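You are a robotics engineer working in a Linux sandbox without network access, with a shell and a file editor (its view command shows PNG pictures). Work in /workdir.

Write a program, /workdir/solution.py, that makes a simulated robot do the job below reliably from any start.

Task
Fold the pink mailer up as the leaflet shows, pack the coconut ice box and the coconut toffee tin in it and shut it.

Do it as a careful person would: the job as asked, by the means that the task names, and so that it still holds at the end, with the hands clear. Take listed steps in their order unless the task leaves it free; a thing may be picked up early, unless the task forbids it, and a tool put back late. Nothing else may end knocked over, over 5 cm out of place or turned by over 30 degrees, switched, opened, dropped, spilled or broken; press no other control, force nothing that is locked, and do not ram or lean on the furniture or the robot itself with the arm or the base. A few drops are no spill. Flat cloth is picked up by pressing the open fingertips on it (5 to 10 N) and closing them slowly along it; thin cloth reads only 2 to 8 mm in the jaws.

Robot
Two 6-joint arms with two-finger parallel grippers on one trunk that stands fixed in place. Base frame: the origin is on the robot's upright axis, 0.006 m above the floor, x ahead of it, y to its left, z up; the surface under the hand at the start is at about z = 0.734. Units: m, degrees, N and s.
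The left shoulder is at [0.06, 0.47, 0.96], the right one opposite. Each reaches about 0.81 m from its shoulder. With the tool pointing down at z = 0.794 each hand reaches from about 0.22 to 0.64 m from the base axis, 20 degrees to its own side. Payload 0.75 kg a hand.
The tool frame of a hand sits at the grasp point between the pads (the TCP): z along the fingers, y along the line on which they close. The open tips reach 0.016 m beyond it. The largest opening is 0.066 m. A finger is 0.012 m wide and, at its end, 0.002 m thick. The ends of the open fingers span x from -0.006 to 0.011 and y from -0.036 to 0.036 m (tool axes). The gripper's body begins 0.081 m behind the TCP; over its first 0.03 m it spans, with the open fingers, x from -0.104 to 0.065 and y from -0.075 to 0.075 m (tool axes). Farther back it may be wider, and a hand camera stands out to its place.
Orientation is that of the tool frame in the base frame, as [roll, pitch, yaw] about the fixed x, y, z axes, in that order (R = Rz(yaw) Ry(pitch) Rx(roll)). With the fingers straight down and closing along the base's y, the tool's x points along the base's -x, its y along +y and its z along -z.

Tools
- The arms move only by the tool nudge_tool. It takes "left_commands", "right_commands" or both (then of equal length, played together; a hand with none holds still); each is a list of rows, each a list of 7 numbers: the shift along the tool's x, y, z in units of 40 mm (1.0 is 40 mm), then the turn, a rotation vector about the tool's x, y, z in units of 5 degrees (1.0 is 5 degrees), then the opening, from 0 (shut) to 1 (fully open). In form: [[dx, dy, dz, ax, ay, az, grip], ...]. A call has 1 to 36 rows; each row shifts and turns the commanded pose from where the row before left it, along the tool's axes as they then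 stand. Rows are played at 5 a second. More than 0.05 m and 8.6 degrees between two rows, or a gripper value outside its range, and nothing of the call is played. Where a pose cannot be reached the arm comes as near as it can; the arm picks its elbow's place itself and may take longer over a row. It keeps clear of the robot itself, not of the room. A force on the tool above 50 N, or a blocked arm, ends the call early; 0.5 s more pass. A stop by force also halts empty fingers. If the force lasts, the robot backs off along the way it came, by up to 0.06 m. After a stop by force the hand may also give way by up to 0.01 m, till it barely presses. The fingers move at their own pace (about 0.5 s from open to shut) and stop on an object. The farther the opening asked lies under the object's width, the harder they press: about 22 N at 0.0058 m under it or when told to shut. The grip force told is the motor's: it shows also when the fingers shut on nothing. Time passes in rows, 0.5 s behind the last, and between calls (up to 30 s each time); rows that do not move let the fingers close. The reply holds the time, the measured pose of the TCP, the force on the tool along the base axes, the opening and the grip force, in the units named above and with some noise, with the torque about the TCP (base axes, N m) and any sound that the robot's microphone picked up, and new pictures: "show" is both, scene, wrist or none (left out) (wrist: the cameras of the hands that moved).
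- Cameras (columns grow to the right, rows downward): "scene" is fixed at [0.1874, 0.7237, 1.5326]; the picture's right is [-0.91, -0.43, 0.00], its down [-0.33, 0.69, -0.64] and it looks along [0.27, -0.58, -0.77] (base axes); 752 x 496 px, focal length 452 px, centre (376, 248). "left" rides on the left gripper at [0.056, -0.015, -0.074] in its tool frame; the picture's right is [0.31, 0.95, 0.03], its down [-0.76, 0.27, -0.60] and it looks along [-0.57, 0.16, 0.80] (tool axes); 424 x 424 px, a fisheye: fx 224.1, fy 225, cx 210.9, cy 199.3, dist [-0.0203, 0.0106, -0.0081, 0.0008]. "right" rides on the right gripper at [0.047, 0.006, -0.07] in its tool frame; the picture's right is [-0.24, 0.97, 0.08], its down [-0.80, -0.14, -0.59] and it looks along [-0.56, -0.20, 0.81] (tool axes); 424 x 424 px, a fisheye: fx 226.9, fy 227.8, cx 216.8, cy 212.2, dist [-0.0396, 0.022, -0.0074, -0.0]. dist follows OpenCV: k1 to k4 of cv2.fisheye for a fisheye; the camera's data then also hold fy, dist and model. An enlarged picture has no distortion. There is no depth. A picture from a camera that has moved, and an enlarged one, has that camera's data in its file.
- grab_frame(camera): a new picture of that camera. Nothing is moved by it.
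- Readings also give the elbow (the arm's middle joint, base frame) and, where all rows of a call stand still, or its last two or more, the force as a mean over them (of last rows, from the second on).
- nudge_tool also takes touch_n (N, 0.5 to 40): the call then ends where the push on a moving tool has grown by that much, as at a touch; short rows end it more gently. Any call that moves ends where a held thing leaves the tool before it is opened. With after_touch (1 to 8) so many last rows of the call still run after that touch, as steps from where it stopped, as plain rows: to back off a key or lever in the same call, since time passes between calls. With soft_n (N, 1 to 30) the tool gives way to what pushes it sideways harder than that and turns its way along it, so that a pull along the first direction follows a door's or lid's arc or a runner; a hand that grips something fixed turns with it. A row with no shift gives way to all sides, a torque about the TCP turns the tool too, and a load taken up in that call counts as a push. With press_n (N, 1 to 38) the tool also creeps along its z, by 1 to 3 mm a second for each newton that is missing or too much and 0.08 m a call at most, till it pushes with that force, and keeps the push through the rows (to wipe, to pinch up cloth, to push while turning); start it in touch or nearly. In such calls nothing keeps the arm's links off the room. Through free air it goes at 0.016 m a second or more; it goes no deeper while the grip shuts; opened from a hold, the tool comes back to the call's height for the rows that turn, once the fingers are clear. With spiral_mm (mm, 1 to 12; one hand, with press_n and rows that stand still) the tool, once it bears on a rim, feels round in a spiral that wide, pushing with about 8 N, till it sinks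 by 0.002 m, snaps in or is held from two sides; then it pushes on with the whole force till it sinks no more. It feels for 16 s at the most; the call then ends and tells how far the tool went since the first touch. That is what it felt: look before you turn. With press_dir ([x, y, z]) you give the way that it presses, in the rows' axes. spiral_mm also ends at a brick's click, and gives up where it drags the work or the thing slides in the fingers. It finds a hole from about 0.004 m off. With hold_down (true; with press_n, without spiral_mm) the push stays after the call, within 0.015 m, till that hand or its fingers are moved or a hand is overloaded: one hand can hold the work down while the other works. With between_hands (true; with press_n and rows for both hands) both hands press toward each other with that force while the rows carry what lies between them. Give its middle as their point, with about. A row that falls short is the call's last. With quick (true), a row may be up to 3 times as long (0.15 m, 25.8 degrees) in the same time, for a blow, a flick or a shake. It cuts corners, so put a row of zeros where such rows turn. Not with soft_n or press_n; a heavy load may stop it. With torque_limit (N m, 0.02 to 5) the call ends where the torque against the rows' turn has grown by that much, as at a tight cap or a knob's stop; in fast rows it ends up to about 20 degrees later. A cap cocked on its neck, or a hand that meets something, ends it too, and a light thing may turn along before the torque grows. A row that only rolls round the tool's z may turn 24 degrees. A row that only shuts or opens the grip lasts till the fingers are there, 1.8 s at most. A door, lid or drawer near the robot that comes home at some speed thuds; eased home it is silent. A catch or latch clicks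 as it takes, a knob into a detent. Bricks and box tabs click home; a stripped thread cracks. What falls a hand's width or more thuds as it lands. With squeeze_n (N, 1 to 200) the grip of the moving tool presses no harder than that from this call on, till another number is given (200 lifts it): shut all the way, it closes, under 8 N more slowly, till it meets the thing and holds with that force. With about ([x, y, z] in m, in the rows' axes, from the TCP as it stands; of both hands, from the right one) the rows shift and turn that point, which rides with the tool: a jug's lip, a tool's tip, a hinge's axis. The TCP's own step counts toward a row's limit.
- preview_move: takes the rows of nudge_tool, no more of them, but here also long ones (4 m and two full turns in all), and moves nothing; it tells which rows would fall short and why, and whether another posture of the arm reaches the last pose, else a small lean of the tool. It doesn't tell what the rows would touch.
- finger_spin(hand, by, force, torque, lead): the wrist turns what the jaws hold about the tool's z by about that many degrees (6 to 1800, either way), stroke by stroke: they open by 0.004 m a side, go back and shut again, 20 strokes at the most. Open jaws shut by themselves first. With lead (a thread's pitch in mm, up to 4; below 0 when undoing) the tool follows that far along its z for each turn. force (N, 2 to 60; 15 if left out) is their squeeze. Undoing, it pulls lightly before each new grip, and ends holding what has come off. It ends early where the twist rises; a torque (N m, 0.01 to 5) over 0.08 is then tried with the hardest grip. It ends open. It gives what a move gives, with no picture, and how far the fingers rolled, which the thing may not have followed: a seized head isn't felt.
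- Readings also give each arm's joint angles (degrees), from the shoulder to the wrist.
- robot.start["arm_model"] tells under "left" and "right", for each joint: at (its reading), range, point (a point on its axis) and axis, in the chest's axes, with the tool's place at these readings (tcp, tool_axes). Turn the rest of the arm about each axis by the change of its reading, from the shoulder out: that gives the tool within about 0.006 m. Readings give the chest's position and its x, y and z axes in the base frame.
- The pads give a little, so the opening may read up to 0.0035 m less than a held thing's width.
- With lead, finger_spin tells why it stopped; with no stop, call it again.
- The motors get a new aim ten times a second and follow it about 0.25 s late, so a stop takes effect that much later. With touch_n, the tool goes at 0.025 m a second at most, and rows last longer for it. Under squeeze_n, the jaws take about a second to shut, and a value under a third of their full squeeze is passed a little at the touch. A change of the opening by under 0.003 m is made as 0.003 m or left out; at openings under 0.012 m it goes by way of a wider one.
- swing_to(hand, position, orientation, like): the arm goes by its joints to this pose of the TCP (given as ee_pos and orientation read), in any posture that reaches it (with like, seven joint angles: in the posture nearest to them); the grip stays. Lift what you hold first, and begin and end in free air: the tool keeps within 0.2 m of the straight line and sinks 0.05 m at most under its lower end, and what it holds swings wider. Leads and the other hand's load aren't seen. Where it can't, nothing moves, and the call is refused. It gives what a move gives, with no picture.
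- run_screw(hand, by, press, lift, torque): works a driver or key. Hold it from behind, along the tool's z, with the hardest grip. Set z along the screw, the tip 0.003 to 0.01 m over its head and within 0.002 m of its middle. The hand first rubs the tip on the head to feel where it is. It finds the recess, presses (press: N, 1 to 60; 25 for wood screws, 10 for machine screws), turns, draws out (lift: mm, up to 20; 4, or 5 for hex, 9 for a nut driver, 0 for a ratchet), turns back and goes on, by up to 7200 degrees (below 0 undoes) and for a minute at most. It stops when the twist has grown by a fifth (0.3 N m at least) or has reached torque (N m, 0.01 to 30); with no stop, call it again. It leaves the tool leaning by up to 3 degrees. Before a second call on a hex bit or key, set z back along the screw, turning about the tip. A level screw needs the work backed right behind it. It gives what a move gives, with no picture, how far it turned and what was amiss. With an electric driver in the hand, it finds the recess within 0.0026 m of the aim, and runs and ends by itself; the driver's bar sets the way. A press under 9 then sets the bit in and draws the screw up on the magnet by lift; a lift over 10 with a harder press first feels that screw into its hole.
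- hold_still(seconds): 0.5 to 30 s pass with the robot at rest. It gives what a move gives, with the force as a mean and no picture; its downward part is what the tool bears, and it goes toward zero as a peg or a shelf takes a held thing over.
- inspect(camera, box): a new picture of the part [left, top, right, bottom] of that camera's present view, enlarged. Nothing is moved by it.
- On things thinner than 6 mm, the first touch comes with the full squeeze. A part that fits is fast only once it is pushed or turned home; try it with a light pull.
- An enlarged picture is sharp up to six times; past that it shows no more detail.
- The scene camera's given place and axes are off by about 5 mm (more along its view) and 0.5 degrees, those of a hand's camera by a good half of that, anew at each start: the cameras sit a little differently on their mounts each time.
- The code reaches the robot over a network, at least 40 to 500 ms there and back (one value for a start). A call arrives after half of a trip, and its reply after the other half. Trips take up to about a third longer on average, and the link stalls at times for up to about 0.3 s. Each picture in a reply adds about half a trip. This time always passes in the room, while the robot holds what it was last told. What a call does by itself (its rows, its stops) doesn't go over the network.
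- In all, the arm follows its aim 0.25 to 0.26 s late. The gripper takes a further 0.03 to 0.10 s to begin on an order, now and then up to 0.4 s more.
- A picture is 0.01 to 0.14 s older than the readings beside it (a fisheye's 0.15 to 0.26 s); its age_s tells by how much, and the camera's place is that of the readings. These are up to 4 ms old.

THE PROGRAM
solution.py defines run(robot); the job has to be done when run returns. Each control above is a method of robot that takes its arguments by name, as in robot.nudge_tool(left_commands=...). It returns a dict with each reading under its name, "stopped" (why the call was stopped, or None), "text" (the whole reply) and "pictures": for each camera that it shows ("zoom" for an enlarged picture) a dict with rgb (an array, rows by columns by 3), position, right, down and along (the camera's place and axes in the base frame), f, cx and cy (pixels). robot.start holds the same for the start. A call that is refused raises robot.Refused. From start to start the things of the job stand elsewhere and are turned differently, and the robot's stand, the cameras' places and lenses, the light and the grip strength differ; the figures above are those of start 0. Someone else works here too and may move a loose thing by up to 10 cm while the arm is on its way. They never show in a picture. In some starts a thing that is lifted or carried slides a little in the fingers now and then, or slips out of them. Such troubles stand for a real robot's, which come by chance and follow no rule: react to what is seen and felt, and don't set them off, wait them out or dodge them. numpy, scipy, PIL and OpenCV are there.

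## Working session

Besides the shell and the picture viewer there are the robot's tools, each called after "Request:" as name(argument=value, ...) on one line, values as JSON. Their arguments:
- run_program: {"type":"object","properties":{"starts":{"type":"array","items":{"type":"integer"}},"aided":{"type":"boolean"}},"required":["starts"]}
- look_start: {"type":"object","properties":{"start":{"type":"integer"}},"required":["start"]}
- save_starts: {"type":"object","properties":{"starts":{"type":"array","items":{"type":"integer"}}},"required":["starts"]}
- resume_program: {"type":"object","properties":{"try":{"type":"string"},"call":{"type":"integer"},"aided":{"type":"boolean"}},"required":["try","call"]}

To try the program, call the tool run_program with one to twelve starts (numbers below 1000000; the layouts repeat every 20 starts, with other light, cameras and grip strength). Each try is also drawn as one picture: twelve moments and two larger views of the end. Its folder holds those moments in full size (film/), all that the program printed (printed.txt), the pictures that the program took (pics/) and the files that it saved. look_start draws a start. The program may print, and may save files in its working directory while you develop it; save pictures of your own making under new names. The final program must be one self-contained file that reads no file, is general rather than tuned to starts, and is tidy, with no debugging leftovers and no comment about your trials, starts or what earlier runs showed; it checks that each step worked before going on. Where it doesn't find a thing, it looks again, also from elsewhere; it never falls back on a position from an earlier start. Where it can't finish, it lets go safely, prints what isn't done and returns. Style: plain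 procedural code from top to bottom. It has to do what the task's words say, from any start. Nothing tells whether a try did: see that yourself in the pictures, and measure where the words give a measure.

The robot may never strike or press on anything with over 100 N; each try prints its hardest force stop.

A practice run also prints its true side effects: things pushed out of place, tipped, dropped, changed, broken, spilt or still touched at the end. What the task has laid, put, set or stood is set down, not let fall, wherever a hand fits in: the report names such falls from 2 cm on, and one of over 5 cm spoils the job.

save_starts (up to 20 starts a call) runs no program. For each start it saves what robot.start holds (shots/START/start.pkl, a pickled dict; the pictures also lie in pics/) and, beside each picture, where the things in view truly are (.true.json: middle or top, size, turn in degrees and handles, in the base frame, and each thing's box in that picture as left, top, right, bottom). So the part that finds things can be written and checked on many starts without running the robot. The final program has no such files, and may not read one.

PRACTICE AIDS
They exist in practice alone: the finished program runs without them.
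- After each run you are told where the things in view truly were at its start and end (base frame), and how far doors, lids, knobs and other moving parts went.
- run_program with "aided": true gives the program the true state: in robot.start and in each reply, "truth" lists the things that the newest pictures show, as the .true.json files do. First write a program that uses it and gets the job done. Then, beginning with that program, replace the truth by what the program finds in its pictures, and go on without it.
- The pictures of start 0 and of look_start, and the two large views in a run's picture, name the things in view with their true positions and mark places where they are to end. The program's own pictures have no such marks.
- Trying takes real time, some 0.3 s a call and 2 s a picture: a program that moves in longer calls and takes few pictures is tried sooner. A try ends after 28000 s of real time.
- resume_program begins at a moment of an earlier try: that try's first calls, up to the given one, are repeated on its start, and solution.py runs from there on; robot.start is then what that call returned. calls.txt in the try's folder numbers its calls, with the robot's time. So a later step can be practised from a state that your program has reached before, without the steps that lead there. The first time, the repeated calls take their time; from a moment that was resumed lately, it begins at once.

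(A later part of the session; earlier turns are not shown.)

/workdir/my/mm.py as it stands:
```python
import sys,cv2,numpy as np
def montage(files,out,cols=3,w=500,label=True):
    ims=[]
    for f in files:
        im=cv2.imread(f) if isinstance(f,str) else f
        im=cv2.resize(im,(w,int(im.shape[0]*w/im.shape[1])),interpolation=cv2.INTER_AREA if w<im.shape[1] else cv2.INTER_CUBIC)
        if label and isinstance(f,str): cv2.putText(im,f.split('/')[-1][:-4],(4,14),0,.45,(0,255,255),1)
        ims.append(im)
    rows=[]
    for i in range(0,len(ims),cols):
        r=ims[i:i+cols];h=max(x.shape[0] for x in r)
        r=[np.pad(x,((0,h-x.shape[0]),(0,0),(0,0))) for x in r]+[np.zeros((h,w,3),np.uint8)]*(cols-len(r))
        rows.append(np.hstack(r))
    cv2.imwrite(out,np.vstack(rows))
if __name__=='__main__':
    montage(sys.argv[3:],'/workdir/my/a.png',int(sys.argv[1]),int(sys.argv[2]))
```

Request:
run_program(starts=[84,85,86,87,88,89,90,91,92,93])

```text
start 84: the program ran to its end; ended at 973 s after 511 calls; force stops 0; side effects: none; picture: runs/078_start84/film.png
truly, at the start (base frame, m): pink mailer middle [0.318, 0.199, 0.74], turned -71.0 degrees; coconut ice box middle [0.446, -0.172, 0.752], turned -95.0 degrees; pink mailer inside top [0.322, 0.2, 0.741], turned -71.0 degrees; coconut toffee tin middle [0.357, -0.174, 0.751], turned -47.0 degrees; pink mailer back wall middle [0.401, 0.227, 0.74], turned to -0.0 degrees (shut 90.0, open 0.0); pink mailer lid middle [0.483, 0.255, 0.74], turned to -0.0 degrees (shut 90.0, open 0.0); pink mailer right back ear middle [0.433, 0.127, 0.74], turned to 0.0 degrees (shut 90.0, open 0.0); pink mailer left back ear middle [0.367, 0.326, 0.74], turned to 0.0 degrees (shut 90.0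, open 0.0); pink mailer right lid wing middle [0.514, 0.165, 0.74], turned to 0.0 degrees (shut 90.0, open 0.0); pink mailer left lid wing middle [0.453, 0.345, 0.74], turned to 0.0 degrees (shut 90.0, open 0.0); pink mailer right outer wall middle [0.354, 0.09, 0.74], turned to -0.0 degrees (shut 90.0, open 0.0); pink mailer left outer wall middle [0.281, 0.308, 0.74], turned to -0.0 degrees (shut 90.0, open 0.0); pink mailer tuck flap middle [0.562, 0.281, 0.74], turned to -0.0 degrees (shut 90.0, open 0.0); pink mailer right wall top middle [0.366, 0.057, 0.74], turned to 0.0 degrees (shut 90.0, open 0.0); pink mailer left wall top middle [0.27, 0.341, 0.74], turned to 0.0 degrees (shut 90.0, open 0.0); pink mailer front wall middle [0.235, 0.171, 0.74], turned to 0.0 degrees (shut 90.0, open 0.0)
truly, at the end (base frame, m): pink mailer middle [0.392, 0.088, 0.74], turned -85.0 degrees; coconut ice box middle [0.394, 0.121, 0.751], turned -171.0 degrees; pink mailer inside top [0.396, 0.088, 0.741], turned -85.0 degrees; coconut toffee tin middle [0.396, 0.055, 0.75], turned -80.0 degrees; pink mailer left wall top middle [0.385, 0.168, 0.803], turned to 89.3 degrees (shut 90.0, open 0.0); pink mailer left outer wall middle [0.385, 0.171, 0.772], turned to 89.6 degrees (shut 90.0, open 0.0); pink mailer left lid wing middle [0.387, 0.16, 0.778], turned to 90.1 degrees (shut 90.0, open 0.0); black sweets tray middle [0.4, -0.175, 0.744], turned -74.0 degrees; mailer leaflet middle [0.707, 0.32, 0.871], turned -79.0 degrees
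truly, parts that move: pink mailer back wall turns from 90 (shut) to 0 (open) degrees: -0 at the start, -0.2 to 146.8 on the way, 91.1 at the end; pink mailer lid turns from 90 (shut) to 0 (open) degrees: -0 at the start, -1.1 to 91.3 on the way, 91.3 at the end; pink mailer right back ear turns from 90 (shut) to 0 (open) degrees: 0 at the start, -25.3 to 155.5 on the way, 89.5 at the end; pink mailer left back ear turns from 90 (shut) to 0 (open) degrees: 0 at the start, -36.6 to 156.7 on the way, 89.5 at the end; pink mailer right lid wing turns from 90 (shut) to 0 (open) degrees: 0 at the start, -14 to 151.4 on the way, 89 at the end; pink mailer left lid wing turns from 90 (shut) to 0 (open) degrees: 0 at the start, 0 to 154.2 on the way, 90.1 at the end; pink mailer right outer wall turns from 90 (shut) to 0 (open) degrees: -0 at the start, -2.7 to 90.5 on the way, 89.6 at the end; pink mailer left outer wall turns from 90 (shut) to 0 (open) degrees: -0 at the start, -0 to 90.4 on the way, 89.6 at the end
The mailer is folded, packed and shut.

start 85: the program ran to its end; ended at 1045 s after 506 calls; force stops 0; side effects: none; picture: runs/078_start85/film.png
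truly, at the start (base frame, m): pink mailer middle [0.321, 0.121, 0.733], turned -90.0 degrees; coconut ice box middle [0.491, -0.234, 0.745], turned 20.0 degrees; pink mailer inside top [0.325, 0.121, 0.735], turned -90.0 degrees; coconut toffee tin middle [0.456, -0.139, 0.745], turned -170.0 degrees; pink mailer back wall middle [0.409, 0.121, 0.733], turned to -0.0 degrees (shut 90.0, open 0.0); pink mailer front wall middle [0.233, 0.122, 0.733], turned to 0.0 degrees (shut 90.0, open 0.0); pink mailer right outer wall middle [0.32, 0.006, 0.733], turned to -0.0 degrees (shut 90.0, open 0.0); pink mailer left outer wall middle [0.321, 0.236, 0.733], turned to -0.0 degrees (shut 90.0, open 0.0); pink mailer right back ear middle [0.407, 0.016, 0.733], turned to 0.0 degrees (shut 90.0, open 0.0); pink mailer left back ear middle [0.408, 0.226, 0.733], turned to 0.0 degrees (shut 90.0, open 0.0); pink mailer right front ear middle [0.233, 0.017, 0.733], turned to -0.0 degrees (shut 90.0, open 0.0); pink mailer left front ear middle [0.235, 0.227, 0.733], turned to -0.0 degrees (shut 90.0, open 0.0); pink mailer right wall top middle [0.32, -0.029, 0.733], turned to 0.0 degrees (shut 90.0, open 0.0); pink mailer left wall top middle [0.321, 0.271, 0.733], turned to 0.0 degrees (shut 90.0, open 0.0); pink mailer lid middle [0.495, 0.12, 0.733], turned to -0.0 degrees (shut 90.0, open 0.0); pink mailer right inner wall middle [0.32, -0.063, 0.733], turned to 0.0 degrees (shut 90.0, open 0.0)
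truly, at the end (base frame, m): pink mailer middle [0.39, 0.082, 0.733], turned -86.0 degrees; coconut ice box middle [0.39, 0.115, 0.744], turned -172.0 degrees; pink mailer inside top [0.394, 0.083, 0.735], turned -86.0 degrees; coconut toffee tin middle [0.397, 0.054, 0.744], turned 124.0 degrees; pink mailer left wall top middle [0.383, 0.162, 0.796], turned to 87.8 degrees (shut 90.0, open 0.0); pink mailer left outer wall middle [0.383, 0.166, 0.765], turned to 89.6 degrees (shut 90.0, open 0.0); pink mailer left lid wing middle [0.385, 0.154, 0.771], turned to 89.8 degrees (shut 90.0, open 0.0); pink mailer left inner wall middle [0.384, 0.158, 0.765], turned to 91.5 degrees (shut 90.0, open 0.0)
truly, parts that move: pink mailer back wall turns from 90 (shut) to 0 (open) degrees: -0 at the start, -0.2 to 147 on the way, 91.1 at the end; pink mailer front wall turns from 90 (shut) to 0 (open) degrees: 0 at the start, 0 to 147 on the way, 89.3 at the end; pink mailer right outer wall turns from 90 (shut) to 0 (open) degrees: -0 at the start, -2.7 to 90.5 on the way, 89.6 at the end; pink mailer left outer wall turns from 90 (shut) to 0 (open) degrees: -0 at the start, -0 to 90.4 on the way, 89.6 at the end; pink mailer right back ear turns from 90 (shut) to 0 (open) degrees: 0 at the start, -25.9 to 155.3 on the way, 89.5 at the end; pink mailer left back ear turns from 90 (shut) to 0 (open) degrees: 0 at the start, -36.3 to 157.3 on the way, 89.5 at the end; pink mailer right front ear turns from 90 (shut) to 0 (open) degrees: -0 at the start, -24.6 to 160.5 on the way, 89.5 at the end; pink mailer left front ear turns from 90 (shut) to 0 (open) degrees: -0 at the start, -37.5 to 160.4 on the way, 89.5 at the end
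The mailer is folded, packed and shut.

start 86: the program ran to its end; ended at 1161 s after 607 calls; force stops 0; side effects: none; picture: runs/078_start86/film.png
truly, at the start (base frame, m): pink mailer middle [0.385, 0.248, 0.748], turned -92.0 degrees; coconut ice box middle [0.538, -0.087, 0.761], turned -14.0 degrees; pink mailer inside top [0.389, 0.248, 0.75], turned -92.0 degrees; coconut toffee tin middle [0.46, -0.033, 0.76], turned 105.0 degrees; pink mailer left outer wall middle [0.389, 0.363, 0.748], turned to -0.0 degrees (shut 90.0, open 0.0); pink mailer right inner wall middle [0.377, 0.064, 0.748], turned to 0.0 degrees (shut 90.0, open 0.0); pink mailer left back ear middle [0.476, 0.35, 0.748], turned to 0.0 degrees (shut 90.0, open 0.0); pink mailer left wall top middle [0.391, 0.398, 0.748], turned to 0.0 degrees (shut 90.0, open 0.0); pink mailer left inner wall middle [0.392, 0.432, 0.748], turned to 0.0 degrees (shut 90.0, open 0.0); pink mailer back wall middle [0.473, 0.245, 0.748], turned to -0.0 degrees (shut 90.0, open 0.0); pink mailer right wall top middle [0.379, 0.099, 0.748], turned to 0.0 degrees (shut 90.0, open 0.0); pink mailer left front ear middle [0.302, 0.357, 0.748], turned to -0.0 degrees (shut 90.0, open 0.0); black sweets tray middle [0.507, -0.068, 0.753], turned -133.0 degrees; pink mailer front wall middle [0.297, 0.252, 0.748], turned to 0.0 degrees (shut 90.0, open 0.0); pink mailer right outer wall middle [0.38, 0.133, 0.748], turned to -0.0 degrees (shut 90.0, open 0.0); pink mailer left lid wing middle [0.563, 0.336, 0.748], turned to 0.0 degrees (shut 90.0, open 0.0)
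truly, at the end (base frame, m): pink mailer middle [0.381, 0.108, 0.748], turned -88.0 degrees; coconut ice box middle [0.383, 0.145, 0.759], turned 9.0 degrees; pink mailer inside top [0.385, 0.108, 0.75], turned -88.0 degrees; coconut toffee tin middle [0.384, 0.078, 0.759], turned -20.0 degrees; pink mailer left lid wing middle [0.423, 0.205, 0.866], turned to -1.4 degrees (shut 90.0, open 0.0); pink mailer tuck flap middle [0.391, 0.108, 0.93], turned to 57.2 degrees (shut 90.0, open 0.0); pink mailer left wall top middle [0.377, 0.188, 0.811], turned to 89.9 degrees (shut 90.0, open 0.0); pink mailer left outer wall middle [0.377, 0.191, 0.78], turned to 89.6 degrees (shut 90.0, open 0.0); pink mailer left front ear middle [0.346, 0.186, 0.779], turned to 89.5 degrees (shut 90.0, open 0.0); pink mailer left inner wall middle [0.378, 0.184, 0.78], turned to 89.5 degrees (shut 90.0, open 0.0); pink mailer lid middle [0.426, 0.109, 0.865], turned to 9.7 degrees (shut 90.0, open 0.0)
truly, parts that move: pink mailer left outer wall turns from 90 (shut) to 0 (open) degrees: -0 at the start, -0 to 90.4 on the way, 89.6 at the end; pink mailer right inner wall turns from 90 (shut) to 0 (open) degrees: 0 at the start, 0 to 110.8 on the way, 87.3 at the end; pink mailer left back ear turns from 90 (shut) to 0 (open) degrees: 0 at the start, -37.8 to 156.7 on the way, 89.5 at the end; pink mailer left wall top turns from 90 (shut) to 0 (open) degrees: 0 at the start, 0 to 99.1 on the way, 89.9 at the end; pink mailer left inner wall turns from 90 (shut) to 0 (open) degrees: 0 at the start, 0 to 111.2 on the way, 89.5 at the end; pink mailer back wall turns from 90 (shut) to 0 (open) degrees: -0 at the start, -0.2 to 147.8 on the way, 90.7 at the end; pink mailer right wall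 top turns from 90 (shut) to 0 (open) degrees: 0 at the start, 0 to 97.8 on the way, 92 at the end; pink mailer left front ear turns from 90 (shut) to 0 (open) degrees: -0 at the start, -38.3 to 164.4 on the way, 89.5 at the end
Trouble at "fold the right wing in": the right wing sprang back.
Trouble at "fold the right wing in": the right wing sprang back.
Trouble at "fold the right wing in": the right wing sprang back.
Trouble at "fold the right wing in": the right wing sprang back.
Not done: fold the right wing in; fold the left wing in; shut the lid.

start 87: the program ran to its end; ended at 1169 s after 603 calls; force stops 0; side effects: none; picture: runs/078_start87/film.png
truly, at the start (base frame, m): pink mailer middle [0.362, 0.169, 0.746], turned -92.0 degrees; coconut ice box middle [0.444, -0.171, 0.757], turned -141.0 degrees; pink mailer inside top [0.366, 0.168, 0.747], turned -92.0 degrees; coconut toffee tin middle [0.485, -0.241, 0.757], turned -122.0 degrees; pink mailer back wall middle [0.45, 0.165, 0.746], turned to -0.0 degrees (shut 90.0, open 0.0); pink mailer left outer wall middle [0.367, 0.283, 0.746], turned to -0.0 degrees (shut 90.0, open 0.0); pink mailer front wall middle [0.275, 0.172, 0.746], turned to 0.0 degrees (shut 90.0, open 0.0); pink mailer left back ear middle [0.453, 0.27, 0.746], turned to 0.0 degrees (shut 90.0, open 0.0); pink mailer left wall top middle [0.368, 0.318, 0.746], turned to 0.0 degrees (shut 90.0, open 0.0); pink mailer left front ear middle [0.28, 0.277, 0.746], turned to -0.0 degrees (shut 90.0, open 0.0); pink mailer right outer wall middle [0.358, 0.054, 0.746], turned to -0.0 degrees (shut 90.0, open 0.0); pink mailer left inner wall middle [0.37, 0.353, 0.746], turned to 0.0 degrees (shut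 90.0, open 0.0); pink mailer right back ear middle [0.445, 0.06, 0.746], turned to 0.0 degrees (shut 90.0, open 0.0); pink mailer right front ear middle [0.271, 0.067, 0.746], turned to -0.0 degrees (shut 90.0, open 0.0); pink mailer right inner wall middle [0.355, -0.015, 0.746], turned to 0.0 degrees (shut 90.0, open 0.0); pink mailer lid middle [0.536, 0.162, 0.746], turned to -0.0 degrees (shut 90.0, open 0.0)
truly, at the end (base frame, m): pink mailer middle [0.381, 0.067, 0.746], turned -89.0 degrees; coconut ice box middle [0.384, 0.104, 0.756], turned 6.0 degrees; pink mailer inside top [0.385, 0.067, 0.747], turned -89.0 degrees; coconut toffee tin middle [0.387, 0.035, 0.756], turned -97.0 degrees; pink mailer left lid wing middle [0.427, 0.163, 0.863], turned to -1.4 degrees (shut 90.0, open 0.0); pink mailer left wall top middle [0.38, 0.147, 0.809], turned to 90.2 degrees (shut 90.0, open 0.0); pink mailer tuck flap middle [0.391, 0.067, 0.927], turned to 56.8 degrees (shut 90.0, open 0.0); pink mailer left outer wall middle [0.38, 0.151, 0.777], turned to 89.6 degrees (shut 90.0, open 0.0); black sweets tray middle [0.449, -0.218, 0.75], turned 27.0 degrees; pink mailer left inner wall middle [0.38, 0.143, 0.778], turned to 89.2 degrees (shut 90.0, open 0.0); pink mailer lid middle [0.427, 0.067, 0.863], turned to 9.9 degrees (shut 90.0, open 0.0)
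truly, parts that move: pink mailer back wall turns from 90 (shut) to 0 (open) degrees: -0 at the start, -0.2 to 145.8 on the way, 90.6 at the end; pink mailer left outer wall turns from 90 (shut) to 0 (open) degrees: -0 at the start, -0 to 90.4 on the way, 89.6 at the end; pink mailer front wall turns from 90 (shut) to 0 (open) degrees: 0 at the start, 0 to 146.4 on the way, 89.9 at the end; pink mailer left back ear turns from 90 (shut) to 0 (open) degrees: 0 at the start, -36.2 to 159.2 on the way, 89.5 at the end; pink mailer left wall top turns from 90 (shut) to 0 (open) degrees: 0 at the start, -0.1 to 99 on the way, 90.2 at the end; pink mailer left front ear turns from 90 (shut) to 0 (open) degrees: -0 at the start, -37.6 to 163.8 on the way, 89.5 at the end; pink mailer right outer wall turns from 90 (shut) to 0 (open) degrees: -0 at the start, -1.4 to 90.5 on the way, 89.6 at the end; pink mailer left inner wall turns from 90 (shut) to 0 (open) degrees: 0 at the start, 0 to 109.2 on the way, 89.2 at the end
Trouble at "fold the right wing in": the right wing sprang back.
Trouble at "fold the right wing in": the right wing sprang back.
Trouble at "fold the right wing in": the right wing sprang back.
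Trouble at "fold the right wing in": the right wing sprang back.
Not done: fold the right wing in; fold the left wing in; shut the lid.

start 88: the program ran to its end; ended at 980 s after 528 calls; force stops 0; side effects: none; picture: runs/078_start88/film.png
truly, at the start (base frame, m): pink mailer middle [0.352, 0.136, 0.734], turned -121.0 degrees; coconut ice box middle [0.358, -0.223, 0.747], turned 90.0 degrees; pink mailer inside top [0.355, 0.134, 0.736], turned -121.0 degrees; coconut toffee tin middle [0.429, -0.244, 0.746], turned 128.0 degrees; pink mailer back wall middle [0.427, 0.09, 0.734], turned to -0.0 degrees (shut 90.0, open 0.0); pink mailer left back ear middle [0.481, 0.181, 0.734], turned to 0.0 degrees (shut 90.0, open 0.0); pink mailer left outer wall middle [0.412, 0.234, 0.734], turned to -0.0 degrees (shut 90.0, open 0.0); pink mailer right back ear middle [0.371, 0.001, 0.734], turned to 0.0 degrees (shut 90.0, open 0.0); pink mailer lid middle [0.501, 0.045, 0.734], turned to -0.0 degrees (shut 90.0, open 0.0); pink mailer right outer wall middle [0.292, 0.038, 0.734], turned to -0.0 degrees (shut 90.0, open 0.0); pink mailer front wall middle [0.277, 0.182, 0.734], turned to 0.0 degrees (shut 90.0, open 0.0); pink mailer left wall top middle [0.43, 0.264, 0.734], turned to 0.0 degrees (shut 90.0, open 0.0); pink mailer left lid wing middle [0.551, 0.126, 0.734], turned to 0.0 degrees (shut 90.0, open 0.0); pink mailer right lid wing middle [0.451, -0.036, 0.734], turned to 0.0 degrees (shut 90.0, open 0.0); pink mailer right wall top middle [0.274, 0.008, 0.734], turned to 0.0 degrees (shut 90.0, open 0.0); pink mailer left front ear middle [0.333, 0.271, 0.734], turned to -0.0 degrees (shut 90.0, open 0.0)
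truly, at the end (base frame, m): pink mailer middle [0.393, 0.085, 0.734], turned -86.0 degrees; coconut ice box middle [0.393, 0.127, 0.746], turned 10.0 degrees; pink mailer inside top [0.397, 0.085, 0.736], turned -86.0 degrees; coconut toffee tin middle [0.399, 0.05, 0.745], turned -176.0 degrees; pink mailer left wall top middle [0.387, 0.165, 0.797], turned to 90.7 degrees (shut 90.0, open 0.0); black sweets tray middle [0.399, -0.221, 0.739], turned 74.0 degrees; pink mailer left outer wall middle [0.387, 0.168, 0.766], turned to 89.6 degrees (shut 90.0, open 0.0); pink mailer left lid wing middle [0.389, 0.157, 0.772], turned to 89.0 degrees (shut 90.0, open 0.0)
truly, parts that move: pink mailer back wall turns from 90 (shut) to 0 (open) degrees: -0 at the start, -0.2 to 144.4 on the way, 91 at the end; pink mailer left back ear turns from 90 (shut) to 0 (open) degrees: 0 at the start, -34.4 to 157 on the way, 89.5 at the end; pink mailer left outer wall turns from 90 (shut) to 0 (open) degrees: -0 at the start, -0 to 90.4 on the way, 89.6 at the end; pink mailer right back ear turns from 90 (shut) to 0 (open) degrees: 0 at the start, -17.9 to 148 on the way, 89.5 at the end; pink mailer lid turns from 90 (shut) to 0 (open) degrees: -0 at the start, -0.9 to 91.3 on the way, 91.3 at the end; pink mailer right outer wall turns from 90 (shut) to 0 (open) degrees: -0 at the start, -1.1 to 90.4 on the way, 89.6 at the end; pink mailer front wall turns from 90 (shut) to 0 (open) degrees: 0 at the start, 0 to 144.6 on the way, 89.3 at the end; pink mailer left wall top turns from 90 (shut) to 0 (open) degrees: 0 at the start, 0 to 99.2 on the way, 90.7 at the end
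The mailer is folded, packed and shut.

start 89: the program ran to its end; ended at 1240 s after 616 calls; force stops 0; side effects: none; picture: runs/078_start89/film.png
truly, at the start (base frame, m): pink mailer middle [0.362, 0.153, 0.746], turned -83.0 degrees; coconut ice box middle [0.469, -0.195, 0.758], turned -132.0 degrees; pink mailer inside top [0.366, 0.153, 0.747], turned -83.0 degrees; coconut toffee tin middle [0.411, -0.145, 0.758], turned -154.0 degrees; pink mailer right inner wall middle [0.384, -0.03, 0.746], turned to 0.0 degrees (shut 90.0, open 0.0); black sweets tray middle [0.441, -0.159, 0.75], turned -154.0 degrees; pink mailer right wall top middle [0.38, 0.004, 0.746], turned to 0.0 degrees (shut 90.0, open 0.0); pink mailer right front ear middle [0.289, 0.038, 0.746], turned to -0.0 degrees (shut 90.0, open 0.0); pink mailer right outer wall middle [0.376, 0.038, 0.746], turned to -0.0 degrees (shut 90.0, open 0.0); pink mailer front wall middle [0.275, 0.142, 0.746], turned to 0.0 degrees (shut 90.0, open 0.0); pink mailer back wall middle [0.45, 0.163, 0.746], turned to -0.0 degrees (shut 90.0, open 0.0); pink mailer left front ear middle [0.264, 0.247, 0.746], turned to -0.0 degrees (shut 90.0, open 0.0); pink mailer left outer wall middle [0.349, 0.267, 0.746], turned to -0.0 degrees (shut 90.0, open 0.0); pink mailer right back ear middle [0.461, 0.058, 0.746], turned to 0.0 degrees (shut 90.0, open 0.0); pink mailer left wall top middle [0.345, 0.301, 0.746], turned to 0.0 degrees (shut 90.0, open 0.0); pink mailer left back ear middle [0.436, 0.267, 0.746], turned to 0.0 degrees (shut 90.0, open 0.0)
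truly, at the end (base frame, m): pink mailer middle [0.411, 0.09, 0.746], turned -73.0 degrees; coconut ice box middle [0.405, 0.124, 0.758], turned 21.0 degrees; pink mailer inside top [0.415, 0.091, 0.747], turned -73.0 degrees; coconut toffee tin middle [0.42, 0.06, 0.757], turned 122.0 degrees; pink mailer left lid wing middle [0.424, 0.17, 0.865], turned to 88.2 degrees (shut 90.0, open 0.0); pink mailer tuck flap middle [0.446, 0.101, 0.934], turned to 57.7 degrees (shut 90.0, open 0.0); pink mailer left wall top middle [0.388, 0.167, 0.809], turned to 88.6 degrees (shut 90.0, open 0.0); pink mailer left outer wall middle [0.388, 0.17, 0.778], turned to 89.6 degrees (shut 90.0, open 0.0); pink mailer lid middle [0.467, 0.107, 0.864], turned to -1.4 degrees (shut 90.0, open 0.0)
truly, parts that move: pink mailer right inner wall turns from 90 (shut) to 0 (open) degrees: 0 at the start, 0 to 111.3 on the way, 87.7 at the end; pink mailer right wall top turns from 90 (shut) to 0 (open) degrees: 0 at the start, 0 to 93.7 on the way, 91.7 at the end; pink mailer right front ear turns from 90 (shut) to 0 (open) degrees: -0 at the start, -24 to 160.2 on the way, 89.5 at the end; pink mailer right outer wall turns from 90 (shut) to 0 (open) degrees: -0 at the start, -3.6 to 90.5 on the way, 89.6 at the end; pink mailer front wall turns from 90 (shut) to 0 (open) degrees: 0 at the start, 0 to 146.7 on the way, 89.9 at the end; pink mailer back wall turns from 90 (shut) to 0 (open) degrees: -0 at the start, -0.2 to 146.4 on the way, 89.9 at the end; pink mailer left front ear turns from 90 (shut) to 0 (open) degrees: -0 at the start, -37.4 to 163.3 on the way, 89.5 at the end; pink mailer left outer wall turns from 90 (shut) to 0 (open) degrees: -0 at the start, -0 to 90.4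 on the way, 89.6 at the end
Trouble at "shut the lid": the mailer does not look as expected.
Trouble at "shut the lid": the mailer does not look as expected.
Trouble at "shut the lid": the mailer does not look as expected.
Trouble at "shut the lid": the mailer does not look as expected.
Not done: shut the lid.

start 90: the program ran to its end; ended at 1126 s after 590 calls; force stops 0; side effects: gift lid is still touched; picture: runs/078_start90/film.png
truly, at the start (base frame, m): pink mailer middle [0.334, 0.07, 0.745], turned -112.0 degrees; coconut ice box middle [0.259, -0.34, 0.758], turned -92.0 degrees; pink mailer inside top [0.338, 0.068, 0.747], turned -112.0 degrees; coconut toffee tin middle [0.336, -0.372, 0.758], turned 118.0 degrees; pink mailer front wall middle [0.253, 0.102, 0.745], turned to 0.0 degrees (shut 90.0, open 0.0); pink mailer right front ear middle [0.215, 0.004, 0.745], turned to -0.0 degrees (shut 90.0, open 0.0); pink mailer right outer wall middle [0.291, -0.037, 0.745], turned to -0.0 degrees (shut 90.0, open 0.0); pink mailer right wall top middle [0.278, -0.07, 0.745], turned to 0.0 degrees (shut 90.0, open 0.0); pink mailer back wall middle [0.416, 0.037, 0.745], turned to -0.0 degrees (shut 90.0, open 0.0); pink mailer right back ear middle [0.375, -0.06, 0.745], turned to 0.0 degrees (shut 90.0, open 0.0); pink mailer right inner wall middle [0.266, -0.101, 0.745], turned to 0.0 degrees (shut 90.0, open 0.0); black sweets tray middle [0.304, -0.346, 0.75], turned 64.0 degrees; pink mailer left front ear middle [0.293, 0.199, 0.745], turned to -0.0 degrees (shut 90.0, open 0.0); pink mailer left outer wall middle [0.377, 0.176, 0.745], turned to -0.0 degrees (shut 90.0, open 0.0); pink mailer left back ear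 middle [0.454, 0.135, 0.745], turned to 0.0 degrees (shut 90.0, open 0.0); pink mailer left wall top middle [0.39, 0.209, 0.745], turned to 0.0 degrees (shut 90.0, open 0.0)
truly, at the end (base frame, m): pink mailer middle [0.381, 0.43, 0.899], turned 5.0 degrees; coconut ice box middle [0.358, 0.417, 0.903], turned 98.0 degrees; pink mailer inside top [0.38, 0.433, 0.903], turned 5.0 degrees; coconut toffee tin middle [0.428, 0.404, 0.903], turned 112.0 degrees; pink mailer lid middle [0.364, 0.429, 1.03], turned to -0.7 degrees (shut 90.0, open 0.0); pink mailer tuck flap middle [0.362, 0.378, 1.077], turned to 70.7 degrees (shut 90.0, open 0.0); pink mailer right lid wing middle [0.439, 0.414, 1.03], turned to 88.5 degrees (shut 90.0, open 0.0); pink mailer left lid wing middle [0.295, 0.402, 1.012], turned to 89.3 degrees (shut 90.0, open 0.0); pink mailer back wall middle [0.371, 0.466, 0.953], turned to 89.0 degrees (shut 90.0, open 0.0); pink mailer right wall top middle [0.455, 0.408, 0.966], turned to 90.9 degrees (shut 90.0, open 0.0); pink mailer left wall top middle [0.297, 0.395, 0.945], turned to 90.1 degrees (shut 90.0, open 0.0); pink mailer right inner wall middle [0.454, 0.422, 0.938], turned to 88.5 degrees (shut 90.0, open 0.0); pink mailer right outer wall middle [0.461, 0.422, 0.938], turned to 89.6 degrees (shut 90.0, open 0.0); pink mailer left outer wall middle [0.296, 0.409, 0.917], turned to 89.6 degrees (shut 90.0, open 0.0); pink mailer front wall middle [0.386, 0.366, 0.902], turned to 89.4 degrees (shut 90.0, open 0.0); black sweets tray middle [0.303, -0.347, 0.75], turned 65.0 degrees
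truly, parts that move: pink mailer front wall turns from 90 (shut) to 0 (open) degrees: 0 at the start, 0 to 147.9 on the way, 89.4 at the end; pink mailer right front ear turns from 90 (shut) to 0 (open) degrees: -0 at the start, -27.6 to 160.9 on the way, 89.5 at the end; pink mailer right outer wall turns from 90 (shut) to 0 (open) degrees: -0 at the start, -4.8 to 90.4 on the way, 89.6 at the end; pink mailer right wall top turns from 90 (shut) to 0 (open) degrees: 0 at the start, 0 to 98.6 on the way, 90.9 at the end; pink mailer back wall turns from 90 (shut) to 0 (open) degrees: -0 at the start, -0.2 to 146.9 on the way, 89 at the end; pink mailer right back ear turns from 90 (shut) to 0 (open) degrees: 0 at the start, -25.2 to 156.6 on the way, 89.5 at the end; pink mailer right inner wall turns from 90 (shut) to 0 (open) degrees: 0 at the start, 0 to 110.7 on the way, 88.5 at the end; pink mailer left front ear turns from 90 (shut) to 0 (open) degrees: -0 at the start, -38.7 to 160.1 on the way, 89.5 at the end
Trouble at "shut the lid": the lid does not go home.
Trouble at "shut the lid": the tuck flap does not go in.
Trouble at "shut the lid": the tuck flap does not go in.
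Trouble at "shut the lid": the mailer does not look as expected.
Not done: shut the lid.

start 91: the program ran to its end; ended at 1045 s after 510 calls; force stops 0; side effects: none; picture: runs/078_start91/film.png
truly, at the start (base frame, m): pink mailer middle [0.398, 0.296, 0.748], turned -49.0 degrees; coconut ice box middle [0.517, -0.139, 0.76], turned 135.0 degrees; pink mailer inside top [0.401, 0.298, 0.749], turned -49.0 degrees; coconut toffee tin middle [0.466, -0.18, 0.759], turned -48.0 degrees; pink mailer back wall middle [0.464, 0.353, 0.748], turned to -0.0 degrees (shut 90.0, open 0.0); pink mailer left back ear middle [0.394, 0.432, 0.748], turned to 0.0 degrees (shut 90.0, open 0.0); pink mailer left outer wall middle [0.322, 0.382, 0.748], turned to -0.0 degrees (shut 90.0, open 0.0); pink mailer left wall top middle [0.299, 0.409, 0.748], turned to 0.0 degrees (shut 90.0, open 0.0); black sweets tray middle [0.49, -0.161, 0.752], turned -42.0 degrees; pink mailer right front ear middle [0.401, 0.16, 0.748], turned to -0.0 degrees (shut 90.0, open 0.0); pink mailer front wall middle [0.332, 0.238, 0.748], turned to 0.0 degrees (shut 90.0, open 0.0); pink mailer left front ear middle [0.263, 0.318, 0.748], turned to -0.0 degrees (shut 90.0, open 0.0); pink mailer left inner wall middle [0.277, 0.435, 0.748], turned to 0.0 degrees (shut 90.0, open 0.0); pink mailer left lid wing middle [0.467, 0.482, 0.748], turned to 0.0 degrees (shut 90.0, open 0.0); pink mailer lid middle [0.529, 0.41, 0.748], turned to -0.0 degrees (shut 90.0, open 0.0); pink mailer right back ear middle [0.532, 0.273, 0.748], turned to 0.0 degrees (shut 90.0, open 0.0)
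truly, at the end (base frame, m): pink mailer middle [0.397, 0.083, 0.748], turned -85.0 degrees; coconut ice box middle [0.4, 0.117, 0.759], turned 9.0 degrees; pink mailer inside top [0.401, 0.083, 0.749], turned -85.0 degrees; coconut toffee tin middle [0.403, 0.057, 0.758], turned -141.0 degrees; pink mailer left wall top middle [0.39, 0.163, 0.811], turned to 88.6 degrees (shut 90.0, open 0.0); pink mailer left outer wall middle [0.39, 0.166, 0.779], turned to 89.6 degrees (shut 90.0, open 0.0); pink mailer left lid wing middle [0.392, 0.155, 0.785], turned to 89.4 degrees (shut 90.0, open 0.0); pink mailer left inner wall middle [0.391, 0.159, 0.78], turned to 90.7 degrees (shut 90.0, open 0.0)
truly, parts that move: pink mailer back wall turns from 90 (shut) to 0 (open) degrees: -0 at the start, -0.2 to 148 on the way, 91.1 at the end; pink mailer left back ear turns from 90 (shut) to 0 (open) degrees: 0 at the start, -37.7 to 157.6 on the way, 89.5 at the end; pink mailer left outer wall turns from 90 (shut) to 0 (open) degrees: -0 at the start, -0 to 90.4 on the way, 89.6 at the end; pink mailer left wall top turns from 90 (shut) to 0 (open) degrees: 0 at the start, 0 to 99.2 on the way, 88.6 at the end; pink mailer right front ear turns from 90 (shut) to 0 (open) degrees: -0 at the start, -28.3 to 161.3 on the way, 89.5 at the end; pink mailer front wall turns from 90 (shut) to 0 (open) degrees: 0 at the start, 0 to 148.6 on the way, 89.3 at the end; pink mailer left front ear turns from 90 (shut) to 0 (open) degrees: -0 at the start, -38.7 to 159.6 on the way, 89.5 at the end; pink mailer left inner wall turns from 90 (shut) to 0 (open) degrees: 0 at the start, 0 to 111.5 on the way, 90.7 at the end
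The mailer is folded, packed and shut.

start 92: the program ran to its end; ended at 160 s after 126 calls; force stops 0; side effects: none; picture: runs/078_start92/film.png
truly, at the start (base frame, m): pink mailer middle [0.295, 0.15, 0.738], turned -97.0 degrees; coconut ice box middle [0.333, -0.259, 0.75], turned -68.0 degrees; pink mailer inside top [0.299, 0.149, 0.739], turned -97.0 degrees; coconut toffee tin middle [0.302, -0.165, 0.75], turned -114.0 degrees; black sweets tray middle [0.31, -0.231, 0.742], turned -174.0 degrees; pink mailer front wall middle [0.208, 0.161, 0.738], turned to 0.0 degrees (shut 90.0, open 0.0); pink mailer right outer wall middle [0.28, 0.036, 0.738], turned to -0.0 degrees (shut 90.0, open 0.0); pink mailer right front ear middle [0.196, 0.057, 0.738], turned to -0.0 degrees (shut 90.0, open 0.0); pink mailer right inner wall middle [0.271, -0.033, 0.738], turned to 0.0 degrees (shut 90.0, open 0.0); pink mailer back wall middle [0.383, 0.138, 0.738], turned to -0.0 degrees (shut 90.0, open 0.0); pink mailer right wall top middle [0.276, 0.001, 0.738], turned to 0.0 degrees (shut 90.0, open 0.0); pink mailer right back ear middle [0.368, 0.034, 0.738], turned to 0.0 degrees (shut 90.0, open 0.0); pink mailer left front ear middle [0.223, 0.265, 0.738], turned to -0.0 degrees (shut 90.0, open 0.0); pink mailer left outer wall middle [0.31, 0.264, 0.738], turned to -0.0 degrees (shut 90.0, open 0.0); pink mailer left back ear middle [0.395, 0.243, 0.738], turned to 0.0 degrees (shut 90.0, open 0.0); pink mailer left wall top middle [0.315, 0.298, 0.738], turned to 0.0 degrees (shut 90.0, open 0.0)
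truly, at the end (base frame, m): pink mailer middle [0.295, 0.15, 0.738], turned -97.0 degrees; coconut ice box middle [0.333, -0.259, 0.75], turned -68.0 degrees; pink mailer inside top [0.299, 0.149, 0.739], turned -97.0 degrees; coconut toffee tin middle [0.302, -0.165, 0.75], turned -114.0 degrees; pink mailer left inner wall middle [0.319, 0.332, 0.738], turned to 0.0 degrees (shut 90.0, open 0.0); pink mailer left wall top middle [0.315, 0.298, 0.738], turned to 0.0 degrees (shut 90.0, open 0.0); pink mailer left outer wall middle [0.31, 0.264, 0.738], turned to -0.0 degrees (shut 90.0, open 0.0); pink mailer left back ear middle [0.395, 0.243, 0.738], turned to 0.0 degrees (shut 90.0, open 0.0); black sweets tray middle [0.31, -0.231, 0.742], turned -174.0 degrees; pink mailer left front ear middle [0.223, 0.265, 0.738], turned to -0.0 degrees (shut 90.0, open 0.0); pink mailer left lid wing middle [0.481, 0.222, 0.738], turned to 0.0 degrees (shut 90.0, open 0.0)
truly, parts that move: pink mailer front wall turns from 90 (shut) to 0 (open) degrees: 0 at the start, 0 to 0 on the way, 0 at the end; pink mailer right outer wall turns from 90 (shut) to 0 (open) degrees: -0 at the start, -0 to -0 on the way, -0 at the end; pink mailer right front ear turns from 90 (shut) to 0 (open) degrees: -0 at the start, -0 to -0 on the way, -0 at the end; pink mailer right inner wall turns from 90 (shut) to 0 (open) degrees: 0 at the start, 0 to 0 on the way, 0 at the end; pink mailer back wall turns from 90 (shut) to 0 (open) degrees: -0 at the start, -0 to -0 on the way, -0 at the end; pink mailer right wall top turns from 90 (shut) to 0 (open) degrees: 0 at the start, 0 to 0 on the way, 0 at the end; pink mailer right back ear turns from 90 (shut) to 0 (open) degrees: 0 at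 the start, 0 to 0 on the way, 0 at the end; pink mailer left front ear turns from 90 (shut) to 0 (open) degrees: -0 at the start, -0 to -0 on the way, -0 at the end
Trouble at "find the tray": the tray is not to be seen.
Trouble at "find the tray": the tray is not to be seen.
Trouble at "find the tray": the tray is not to be seen.
Trouble at "find the tray": the tray is not to be seen.
Not done: find the tray; stand the back wall up; make room for the front wall; stand the front wall up; fold the left front ear in; fold the left back ear in; fold the right front ear in; fold the right back ear in; straighten the back wall; fold the right walls; press the right walls home; fold the left walls; press the left walls home; set the mailer ready for packing; pack the coconut ice box; pack the coconut toffee tin; fold the tuck flap; fold the right wing in; fold the left wing in; shut the lid.

start 93: the program ran to its end; ended at 1165 s after 549 calls; force stops 0; side effects: none; picture: runs/078_start93/film.png
truly, at the start (base frame, m): pink mailer middle [0.324, 0.075, 0.747], turned -85.0 degrees; coconut ice box middle [0.447, -0.259, 0.759], turned 95.0 degrees; pink mailer inside top [0.328, 0.075, 0.749], turned -85.0 degrees; coconut toffee tin middle [0.512, -0.321, 0.759], turned -165.0 degrees; pink mailer front wall middle [0.237, 0.067, 0.747], turned to 0.0 degrees (shut 90.0, open 0.0); pink mailer right inner wall middle [0.34, -0.109, 0.747], turned to 0.0 degrees (shut 90.0, open 0.0); pink mailer right front ear middle [0.247, -0.038, 0.747], turned to -0.0 degrees (shut 90.0, open 0.0); pink mailer right outer wall middle [0.334, -0.04, 0.747], turned to -0.0 degrees (shut 90.0, open 0.0); black sweets tray middle [0.48, -0.284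, 0.752], turned 53.0 degrees; pink mailer left front ear middle [0.228, 0.171, 0.747], turned to -0.0 degrees (shut 90.0, open 0.0); pink mailer back wall middle [0.412, 0.082, 0.747], turned to -0.0 degrees (shut 90.0, open 0.0); pink mailer left outer wall middle [0.314, 0.189, 0.747], turned to -0.0 degrees (shut 90.0, open 0.0); pink mailer right wall top middle [0.337, -0.075, 0.747], turned to 0.0 degrees (shut 90.0, open 0.0); pink mailer right back ear middle [0.42, -0.022, 0.747], turned to 0.0 degrees (shut 90.0, open 0.0); pink mailer left wall top middle [0.311, 0.224, 0.747], turned to 0.0 degrees (shut 90.0, open 0.0); pink mailer left back ear middle [0.401, 0.187, 0.747], turned to 0.0 degrees (shut 90.0, open 0.0)
truly, at the end (base frame, m): pink mailer middle [0.391, 0.082, 0.747], turned -84.0 degrees; coconut ice box middle [0.394, 0.113, 0.758], turned 10.0 degrees; pink mailer inside top [0.395, 0.082, 0.749], turned -84.0 degrees; coconut toffee tin middle [0.398, 0.053, 0.758], turned -168.0 degrees; black sweets tray middle [0.48, -0.284, 0.752], turned 53.0 degrees; pink mailer left wall top middle [0.383, 0.162, 0.811], turned to 88.7 degrees (shut 90.0, open 0.0); pink mailer left outer wall middle [0.383, 0.165, 0.779], turned to 89.6 degrees (shut 90.0, open 0.0); pink mailer left lid wing middle [0.385, 0.154, 0.785], turned to 89.1 degrees (shut 90.0, open 0.0); pink mailer left inner wall middle [0.383, 0.158, 0.78], turned to 90.6 degrees (shut 90.0, open 0.0)
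truly, parts that move: pink mailer front wall turns from 90 (shut) to 0 (open) degrees: 0 at the start, 0 to 149.4 on the way, 89.5 at the end; pink mailer right inner wall turns from 90 (shut) to 0 (open) degrees: 0 at the start, 0 to 110.5 on the way, 87.5 at the end; pink mailer right front ear turns from 90 (shut) to 0 (open) degrees: -0 at the start, -32.2 to 162.3 on the way, 89.5 at the end; pink mailer right outer wall turns from 90 (shut) to 0 (open) degrees: -0 at the start, -8.1 to 90.4 on the way, 89.6 at the end; pink mailer left front ear turns from 90 (shut) to 0 (open) degrees: -0 at the start, -39.4 to 161.1 on the way, 89.5 at the end; pink mailer back wall turns from 90 (shut) to 0 (open) degrees: -0 at the start, -0.2 to 149.3 on the way, 90.9 at the end; pink mailer left outer wall turns from 90 (shut) to 0 (open) degrees: -0 at the start, -0 to 90.4 on the way, 89.6 at the end; pink mailer right wall top turns from 90 (shut) to 0 (open) degrees: 0 at the start, -0.1 to 98.8 on the way, 91.9 at the end
Trouble at "fold the right wing in": the right wing sprang back.
The mailer is folded, packed and shut.
```

```bash
cd /workdir; cat runs/078_start86/calls.txt | sed -n 425,470p | cut -c1-200; ls runs/078_start86/pics/*.png | tail -30
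```

```text
425 816.0 s nudge_tool
426 819.0 s nudge_tool
427 821.3 s nudge_tool
428 822.6 s swing_to
429 823.8 s hold_still
430 823.9 s grab_frame
431 826.4 s swing_to
432 829.5 s swing_to
433 831.5 s swing_to
434 832.8 s nudge_tool
435 835.5 s nudge_tool
436 841.0 s nudge_tool
437 843.9 s nudge_tool
438 846.6 s nudge_tool
439 848.5 s swing_to
440 851.7 s swing_to
441 853.6 s swing_to
442 855.1 s nudge_tool
443 856.2 s hold_still
444 856.4 s grab_frame
445 857.7 s swing_to
446 858.9 s hold_still
447 859.1 s grab_frame
448 861.3 s swing_to
449 864.1 s swing_to
450 866.4 s swing_to
451 867.9 s nudge_tool
452 870.8 s nudge_tool
453 873.6 s nudge_tool
454 879.3 s hold_still
455 883.0 s nudge_tool
456 884.7 s nudge_tool
457 886.7 s swing_to
458 890.1 s swing_to
459 892.2 s swing_to
460 893.5 s nudge_tool
461 894.6 s hold_still
462 894.8 s grab_frame
463 896.5 s swing_to
464 897.7 s hold_still
465 897.9 s grab_frame
466 900.3 s nudge_tool
467 901.4 s nudge_tool
468 903.7 s nudge_tool
469 904.8 s nudge_tool
470 907.0 s swing_to
runs/078_start86/pics/431_right.png
runs/078_start86/pics/434_right.png
runs/078_start86/pics/437_right.png
runs/078_start86/pics/443_right.png
runs/078_start86/pics/446_right.png
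runs/078_start86/pics/450_right.png
runs/078_start86/pics/459_right.png
runs/078_start86/pics/469_right.png
runs/078_start86/pics/472_right.png
runs/078_start86/pics/475_left.png
runs/078_start86/pics/482_right.png
runs/078_start86/pics/497_right.png
runs/078_start86/pics/500_right.png
runs/078_start86/pics/516_right.png
runs/078_start86/pics/519_right.png
runs/078_start86/pics/534_left.png
runs/078_start86/pics/541_right.png
runs/078_start86/pics/544_right.png
runs/078_start86/pics/559_right.png
runs/078_start86/pics/562_right.png
runs/078_start86/pics/578_left.png
runs/078_start86/pics/584_right.png
runs/078_start86/pics/587_right.png
runs/078_start86/pics/603_right.png
runs/078_start86/pics/606_right.png
runs/078_start86/pics/621_left.png
runs/078_start86/pics/628_right.png
runs/078_start86/pics/631_right.png
runs/078_start86/pics/646_right.png
runs/078_start86/pics/649_right.png
```

```bash
cd /workdir && d=runs/078_start86/pics; python3 my/mm.py 4 424 $d/482_right.png $d/497_right.png $d/500_right.png $d/516_right.png $d/519_right.png $d/534_left.png $d/544_right.png $d/562_right.png; ls src; cat src/55_look.py
```

```text
10_geometry.py
20_arms.py
30_mailer.py
40_vision.py
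50_moves.py
55_look.py
60_fold.py
65_pack.py
70_shut.py
80_job.py
dev.py
x1.py
x2.py
# ---------------------------------------------------------------- looking

SPOTS = np.array([(400, 180), (480, 0), (330, 330), (400, -180)])     # where a hand looks for things; y to its side
VIEWS = np.array([[-20, 0, 110, 45, 30, 70], [-20, 15, 125, 80, 35, 140], [-10, 45, 45, 45, 85, 115],
                  [15, 50, 45, -30, 85, 95], [15, 40, 45, -40, 100, -45], [15, 5, 120, -60, 30, -90],
                  [-15, 50, 40, 40, 90, -125], [-15, 20, 105, 50, 85, -20]], float)
FROM_ABOVE = at((-60, 135, 180), lean(135, 27, 45), JAW)
FROM_FRONT = at((-70, 60, 195), lean(170, 27, 80), JAW)
FROM_SIDE = at((-50, 135, 165), lean(145, 44, 55), JAW)


def spots(hand):
    return [np.array([x, y * SIDES[hand], world['mailer'][2, 3]]) for x, y in SPOTS]


def survey(hand, point):
    """A picture from high above a point of the table."""
    away = arms[hand]['point'][0] - point
    toward = np.arctan2(away[1], away[0]) / RAD
    axes = lean(toward, np.clip((norm(away[:2]) - 370) / 9, 0, 38), toward - 90)
    view = inv(world['mailer']) @ pose(point + 270 * axes[:, 2] / axes[2, 2], axes), JAW
    go_and_open(hand, view)
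    return hand_picture(hand)


def solve_calibration():
    """Joint zeros and camera mounts that make all views agree on where the blank lies; gives what is left over."""
    spread = np.array([1.3, 0.5, 0.6, 3.2, 1.2, 3, 2, 2, 3.5, 0.25, 0.25, 0.25])

    def misfit(x):
        out = []
        for k, arm in enumerate(arms.values()):
            y = x[12 * k:12 * k + 12]
            out.append(y / spread)
            for view in arm['views']:
                camera = forward(arm, view['read'] + y[:6])[0] @ arm['camera'] @ offset(y[6:12])
                out.append(view['weight'] @ twist(np.eye(4), inv(camera) @ level_pose(x[24:]) @ inv(view['blank'])))
        return np.hstack(out)

    x = np.hstack([np.r_[arm['zero'], arm['mount']] for arm in arms.values()]
                  + [world['mailer'][:3, 3], heading(world['mailer'])])
    fit = least_squares(misfit, x, method='lm', xtol=1e-5, ftol=1e-4)
    for k, arm in enumerate(arms.values()):
        set_calibration(arm, fit.x[12 * k:12 * k + 12])
    world['mailer'] = level_pose(fit.x[24:])
    return fit.fun.std()


def set_calibration(arm, values):
    arm.update(q=arm['q'] + values[:6] - arm['zero'], zero=values[:6], mount=values[6:])


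def add_view(hand, picture, guess, reach, turns):
    """Add a view of the flat blank to the calibration, if the blank is found in it."""
    arm = arms[hand]
    blank = search_mailer(picture, guess, {}, reach, turns)
    blank, _, normal_matrix, count, share = fit_mailer(picture, blank, {}, (40, 40, 40, 9, 9, 9), {}, (20, 12, 8, 5, 4))
    if count < 100 or share < 0.6:
        return False
    blank = inv(picture['pose']) @ blank
    turn = blank[:3, :3]
    to_camera = np.block([[turn, skew(blank[:3, 3]) @ turn * RAD], [0 * turn, turn]])
    doubt = to_camera @ inv(normal_matrix) @ to_camera.T + np.diag([0.3, 0.3, 0.3, 0.08, 0.08, 0.08]) ** 2
    arm['views'].append(dict(read=arm['read'], blank=blank, weight=np.linalg.cholesky(inv(doubt)).T,
                             pink_level=picture['pink_level']))
    solve_calibration()
    return True


def find_blank():
    for hand in HANDS:
        for spot in spots(hand):
            if add_view(hand, survey(hand, spot), pose(spot), 250, range(-180, 180, 6)):
                return
        park(hand)
    raise RuntimeError('the flat mailer is not to be seen')


def calibrate():
    """Find the flat mailer, and from many views of it how far each joint is from its reading."""
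    for arm in arms.values():
        arm.update(views=[], pink_level=None)
        set_calibration(arm, np.zeros(12))
    world['mailer'] = pose((0, 0, ROUGH_TABLE))
    find_blank()
    for hand in sorted(HANDS, key=lambda hand: not arms[hand]['views']):
        arm = arms[hand]
        if not arm['views']:
            add_view(hand, survey(hand, world['mailer'][:3, 3]), world['mailer'], 70, range(-15, 16, 5))
        middle = apply(world['mailer'], (60, 0, 0)) - arm['point'][0]
        waist = min(np.arctan2(abs(middle[1]), middle[0]) / RAD, 54)
        for view in VIEWS:
            swing(hand, view + (waist, 0, 0, 0, 0, 0))
            add_view(hand, hand_picture(hand), world['mailer'], 50, range(-15, 16, 5))
        swing(hand, PARK)
        check(len(arm['views']) >= 6, f'the {hand} camera saw too little of the mailer')
        arm['pink_level'] = np.median([view['pink_level'] for view in arm['views']])
    check(solve_calibration() < 1.8, 'the views of the mailer disagree')


def locate(name):
    """Find the tray or a sweet: first where it was last seen, then all over the table."""
    known = [world[thing]['top'] for thing in (name, 'tray') if thing in world]
    for spot in known + spots('right'):
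        spot = np.r_[spot[:2], world['mailer'][2, 3] + (TRAY_RIM if name == 'tray' else TRAY_FLOOR + SWEET_HEIGHT)]
        thing = find_thing(survey('right', spot), name, spot, 220)
        if thing and thing['shown'] < 0.85:
            thing = find_thing(survey('right', thing['top']), name, thing['top'], 60)
        if thing:
            world[name] = thing
            return
    raise RuntimeError(f'the {name} is not to be seen')


def look(hand, *loose, view=FROM_ABOVE):
    """Measure where the mailer lies and give its folds; `loose` panels may be far from where they are expected."""
    for attempt in range(5):
        go_and_open(hand, sided(hand, shifted(view, z=20 * attempt)))
        mailer, folds, count, share = track_mailer(hand_picture(hand), world['mailer'], world['folds'], loose)
        if count > 60 and share > (0.6 if attempt else 0.75):
            moved, world['mailer'] = distance_to(mailer), mailer
            if moved < 45:
                return folds
        else:
            loose = [name for name in list(PANELS)[1:] if OTHER[hand] not in name]
    raise RuntimeError('the mailer does not look as expected')


def glance(hand):
    """Correct the mailer's place by what a hand's camera sees from where it is; tells whether it saw enough."""
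    picture, expected, folds = hand_picture(hand), world['mailer'], world['folds']
    fits = [fit_mailer(picture, guess, folds, (6, 6, 0, 0, 0, 3), dict.fromkeys(folds, 5), (20, 14, 9, 6, 4))
            for guess in (expected, search_mailer(picture, expected, folds, 28, range(-12, 13, 3)))]
    mailer, _, _, count, share = max(fits, key=lambda fit: fit[3] * fit[4] - 0.1 * distance_to(fit[0]))
    if count > 25 and share > 0.5:
        world['mailer'] = mailer
    return world['mailer'] is mailer
```

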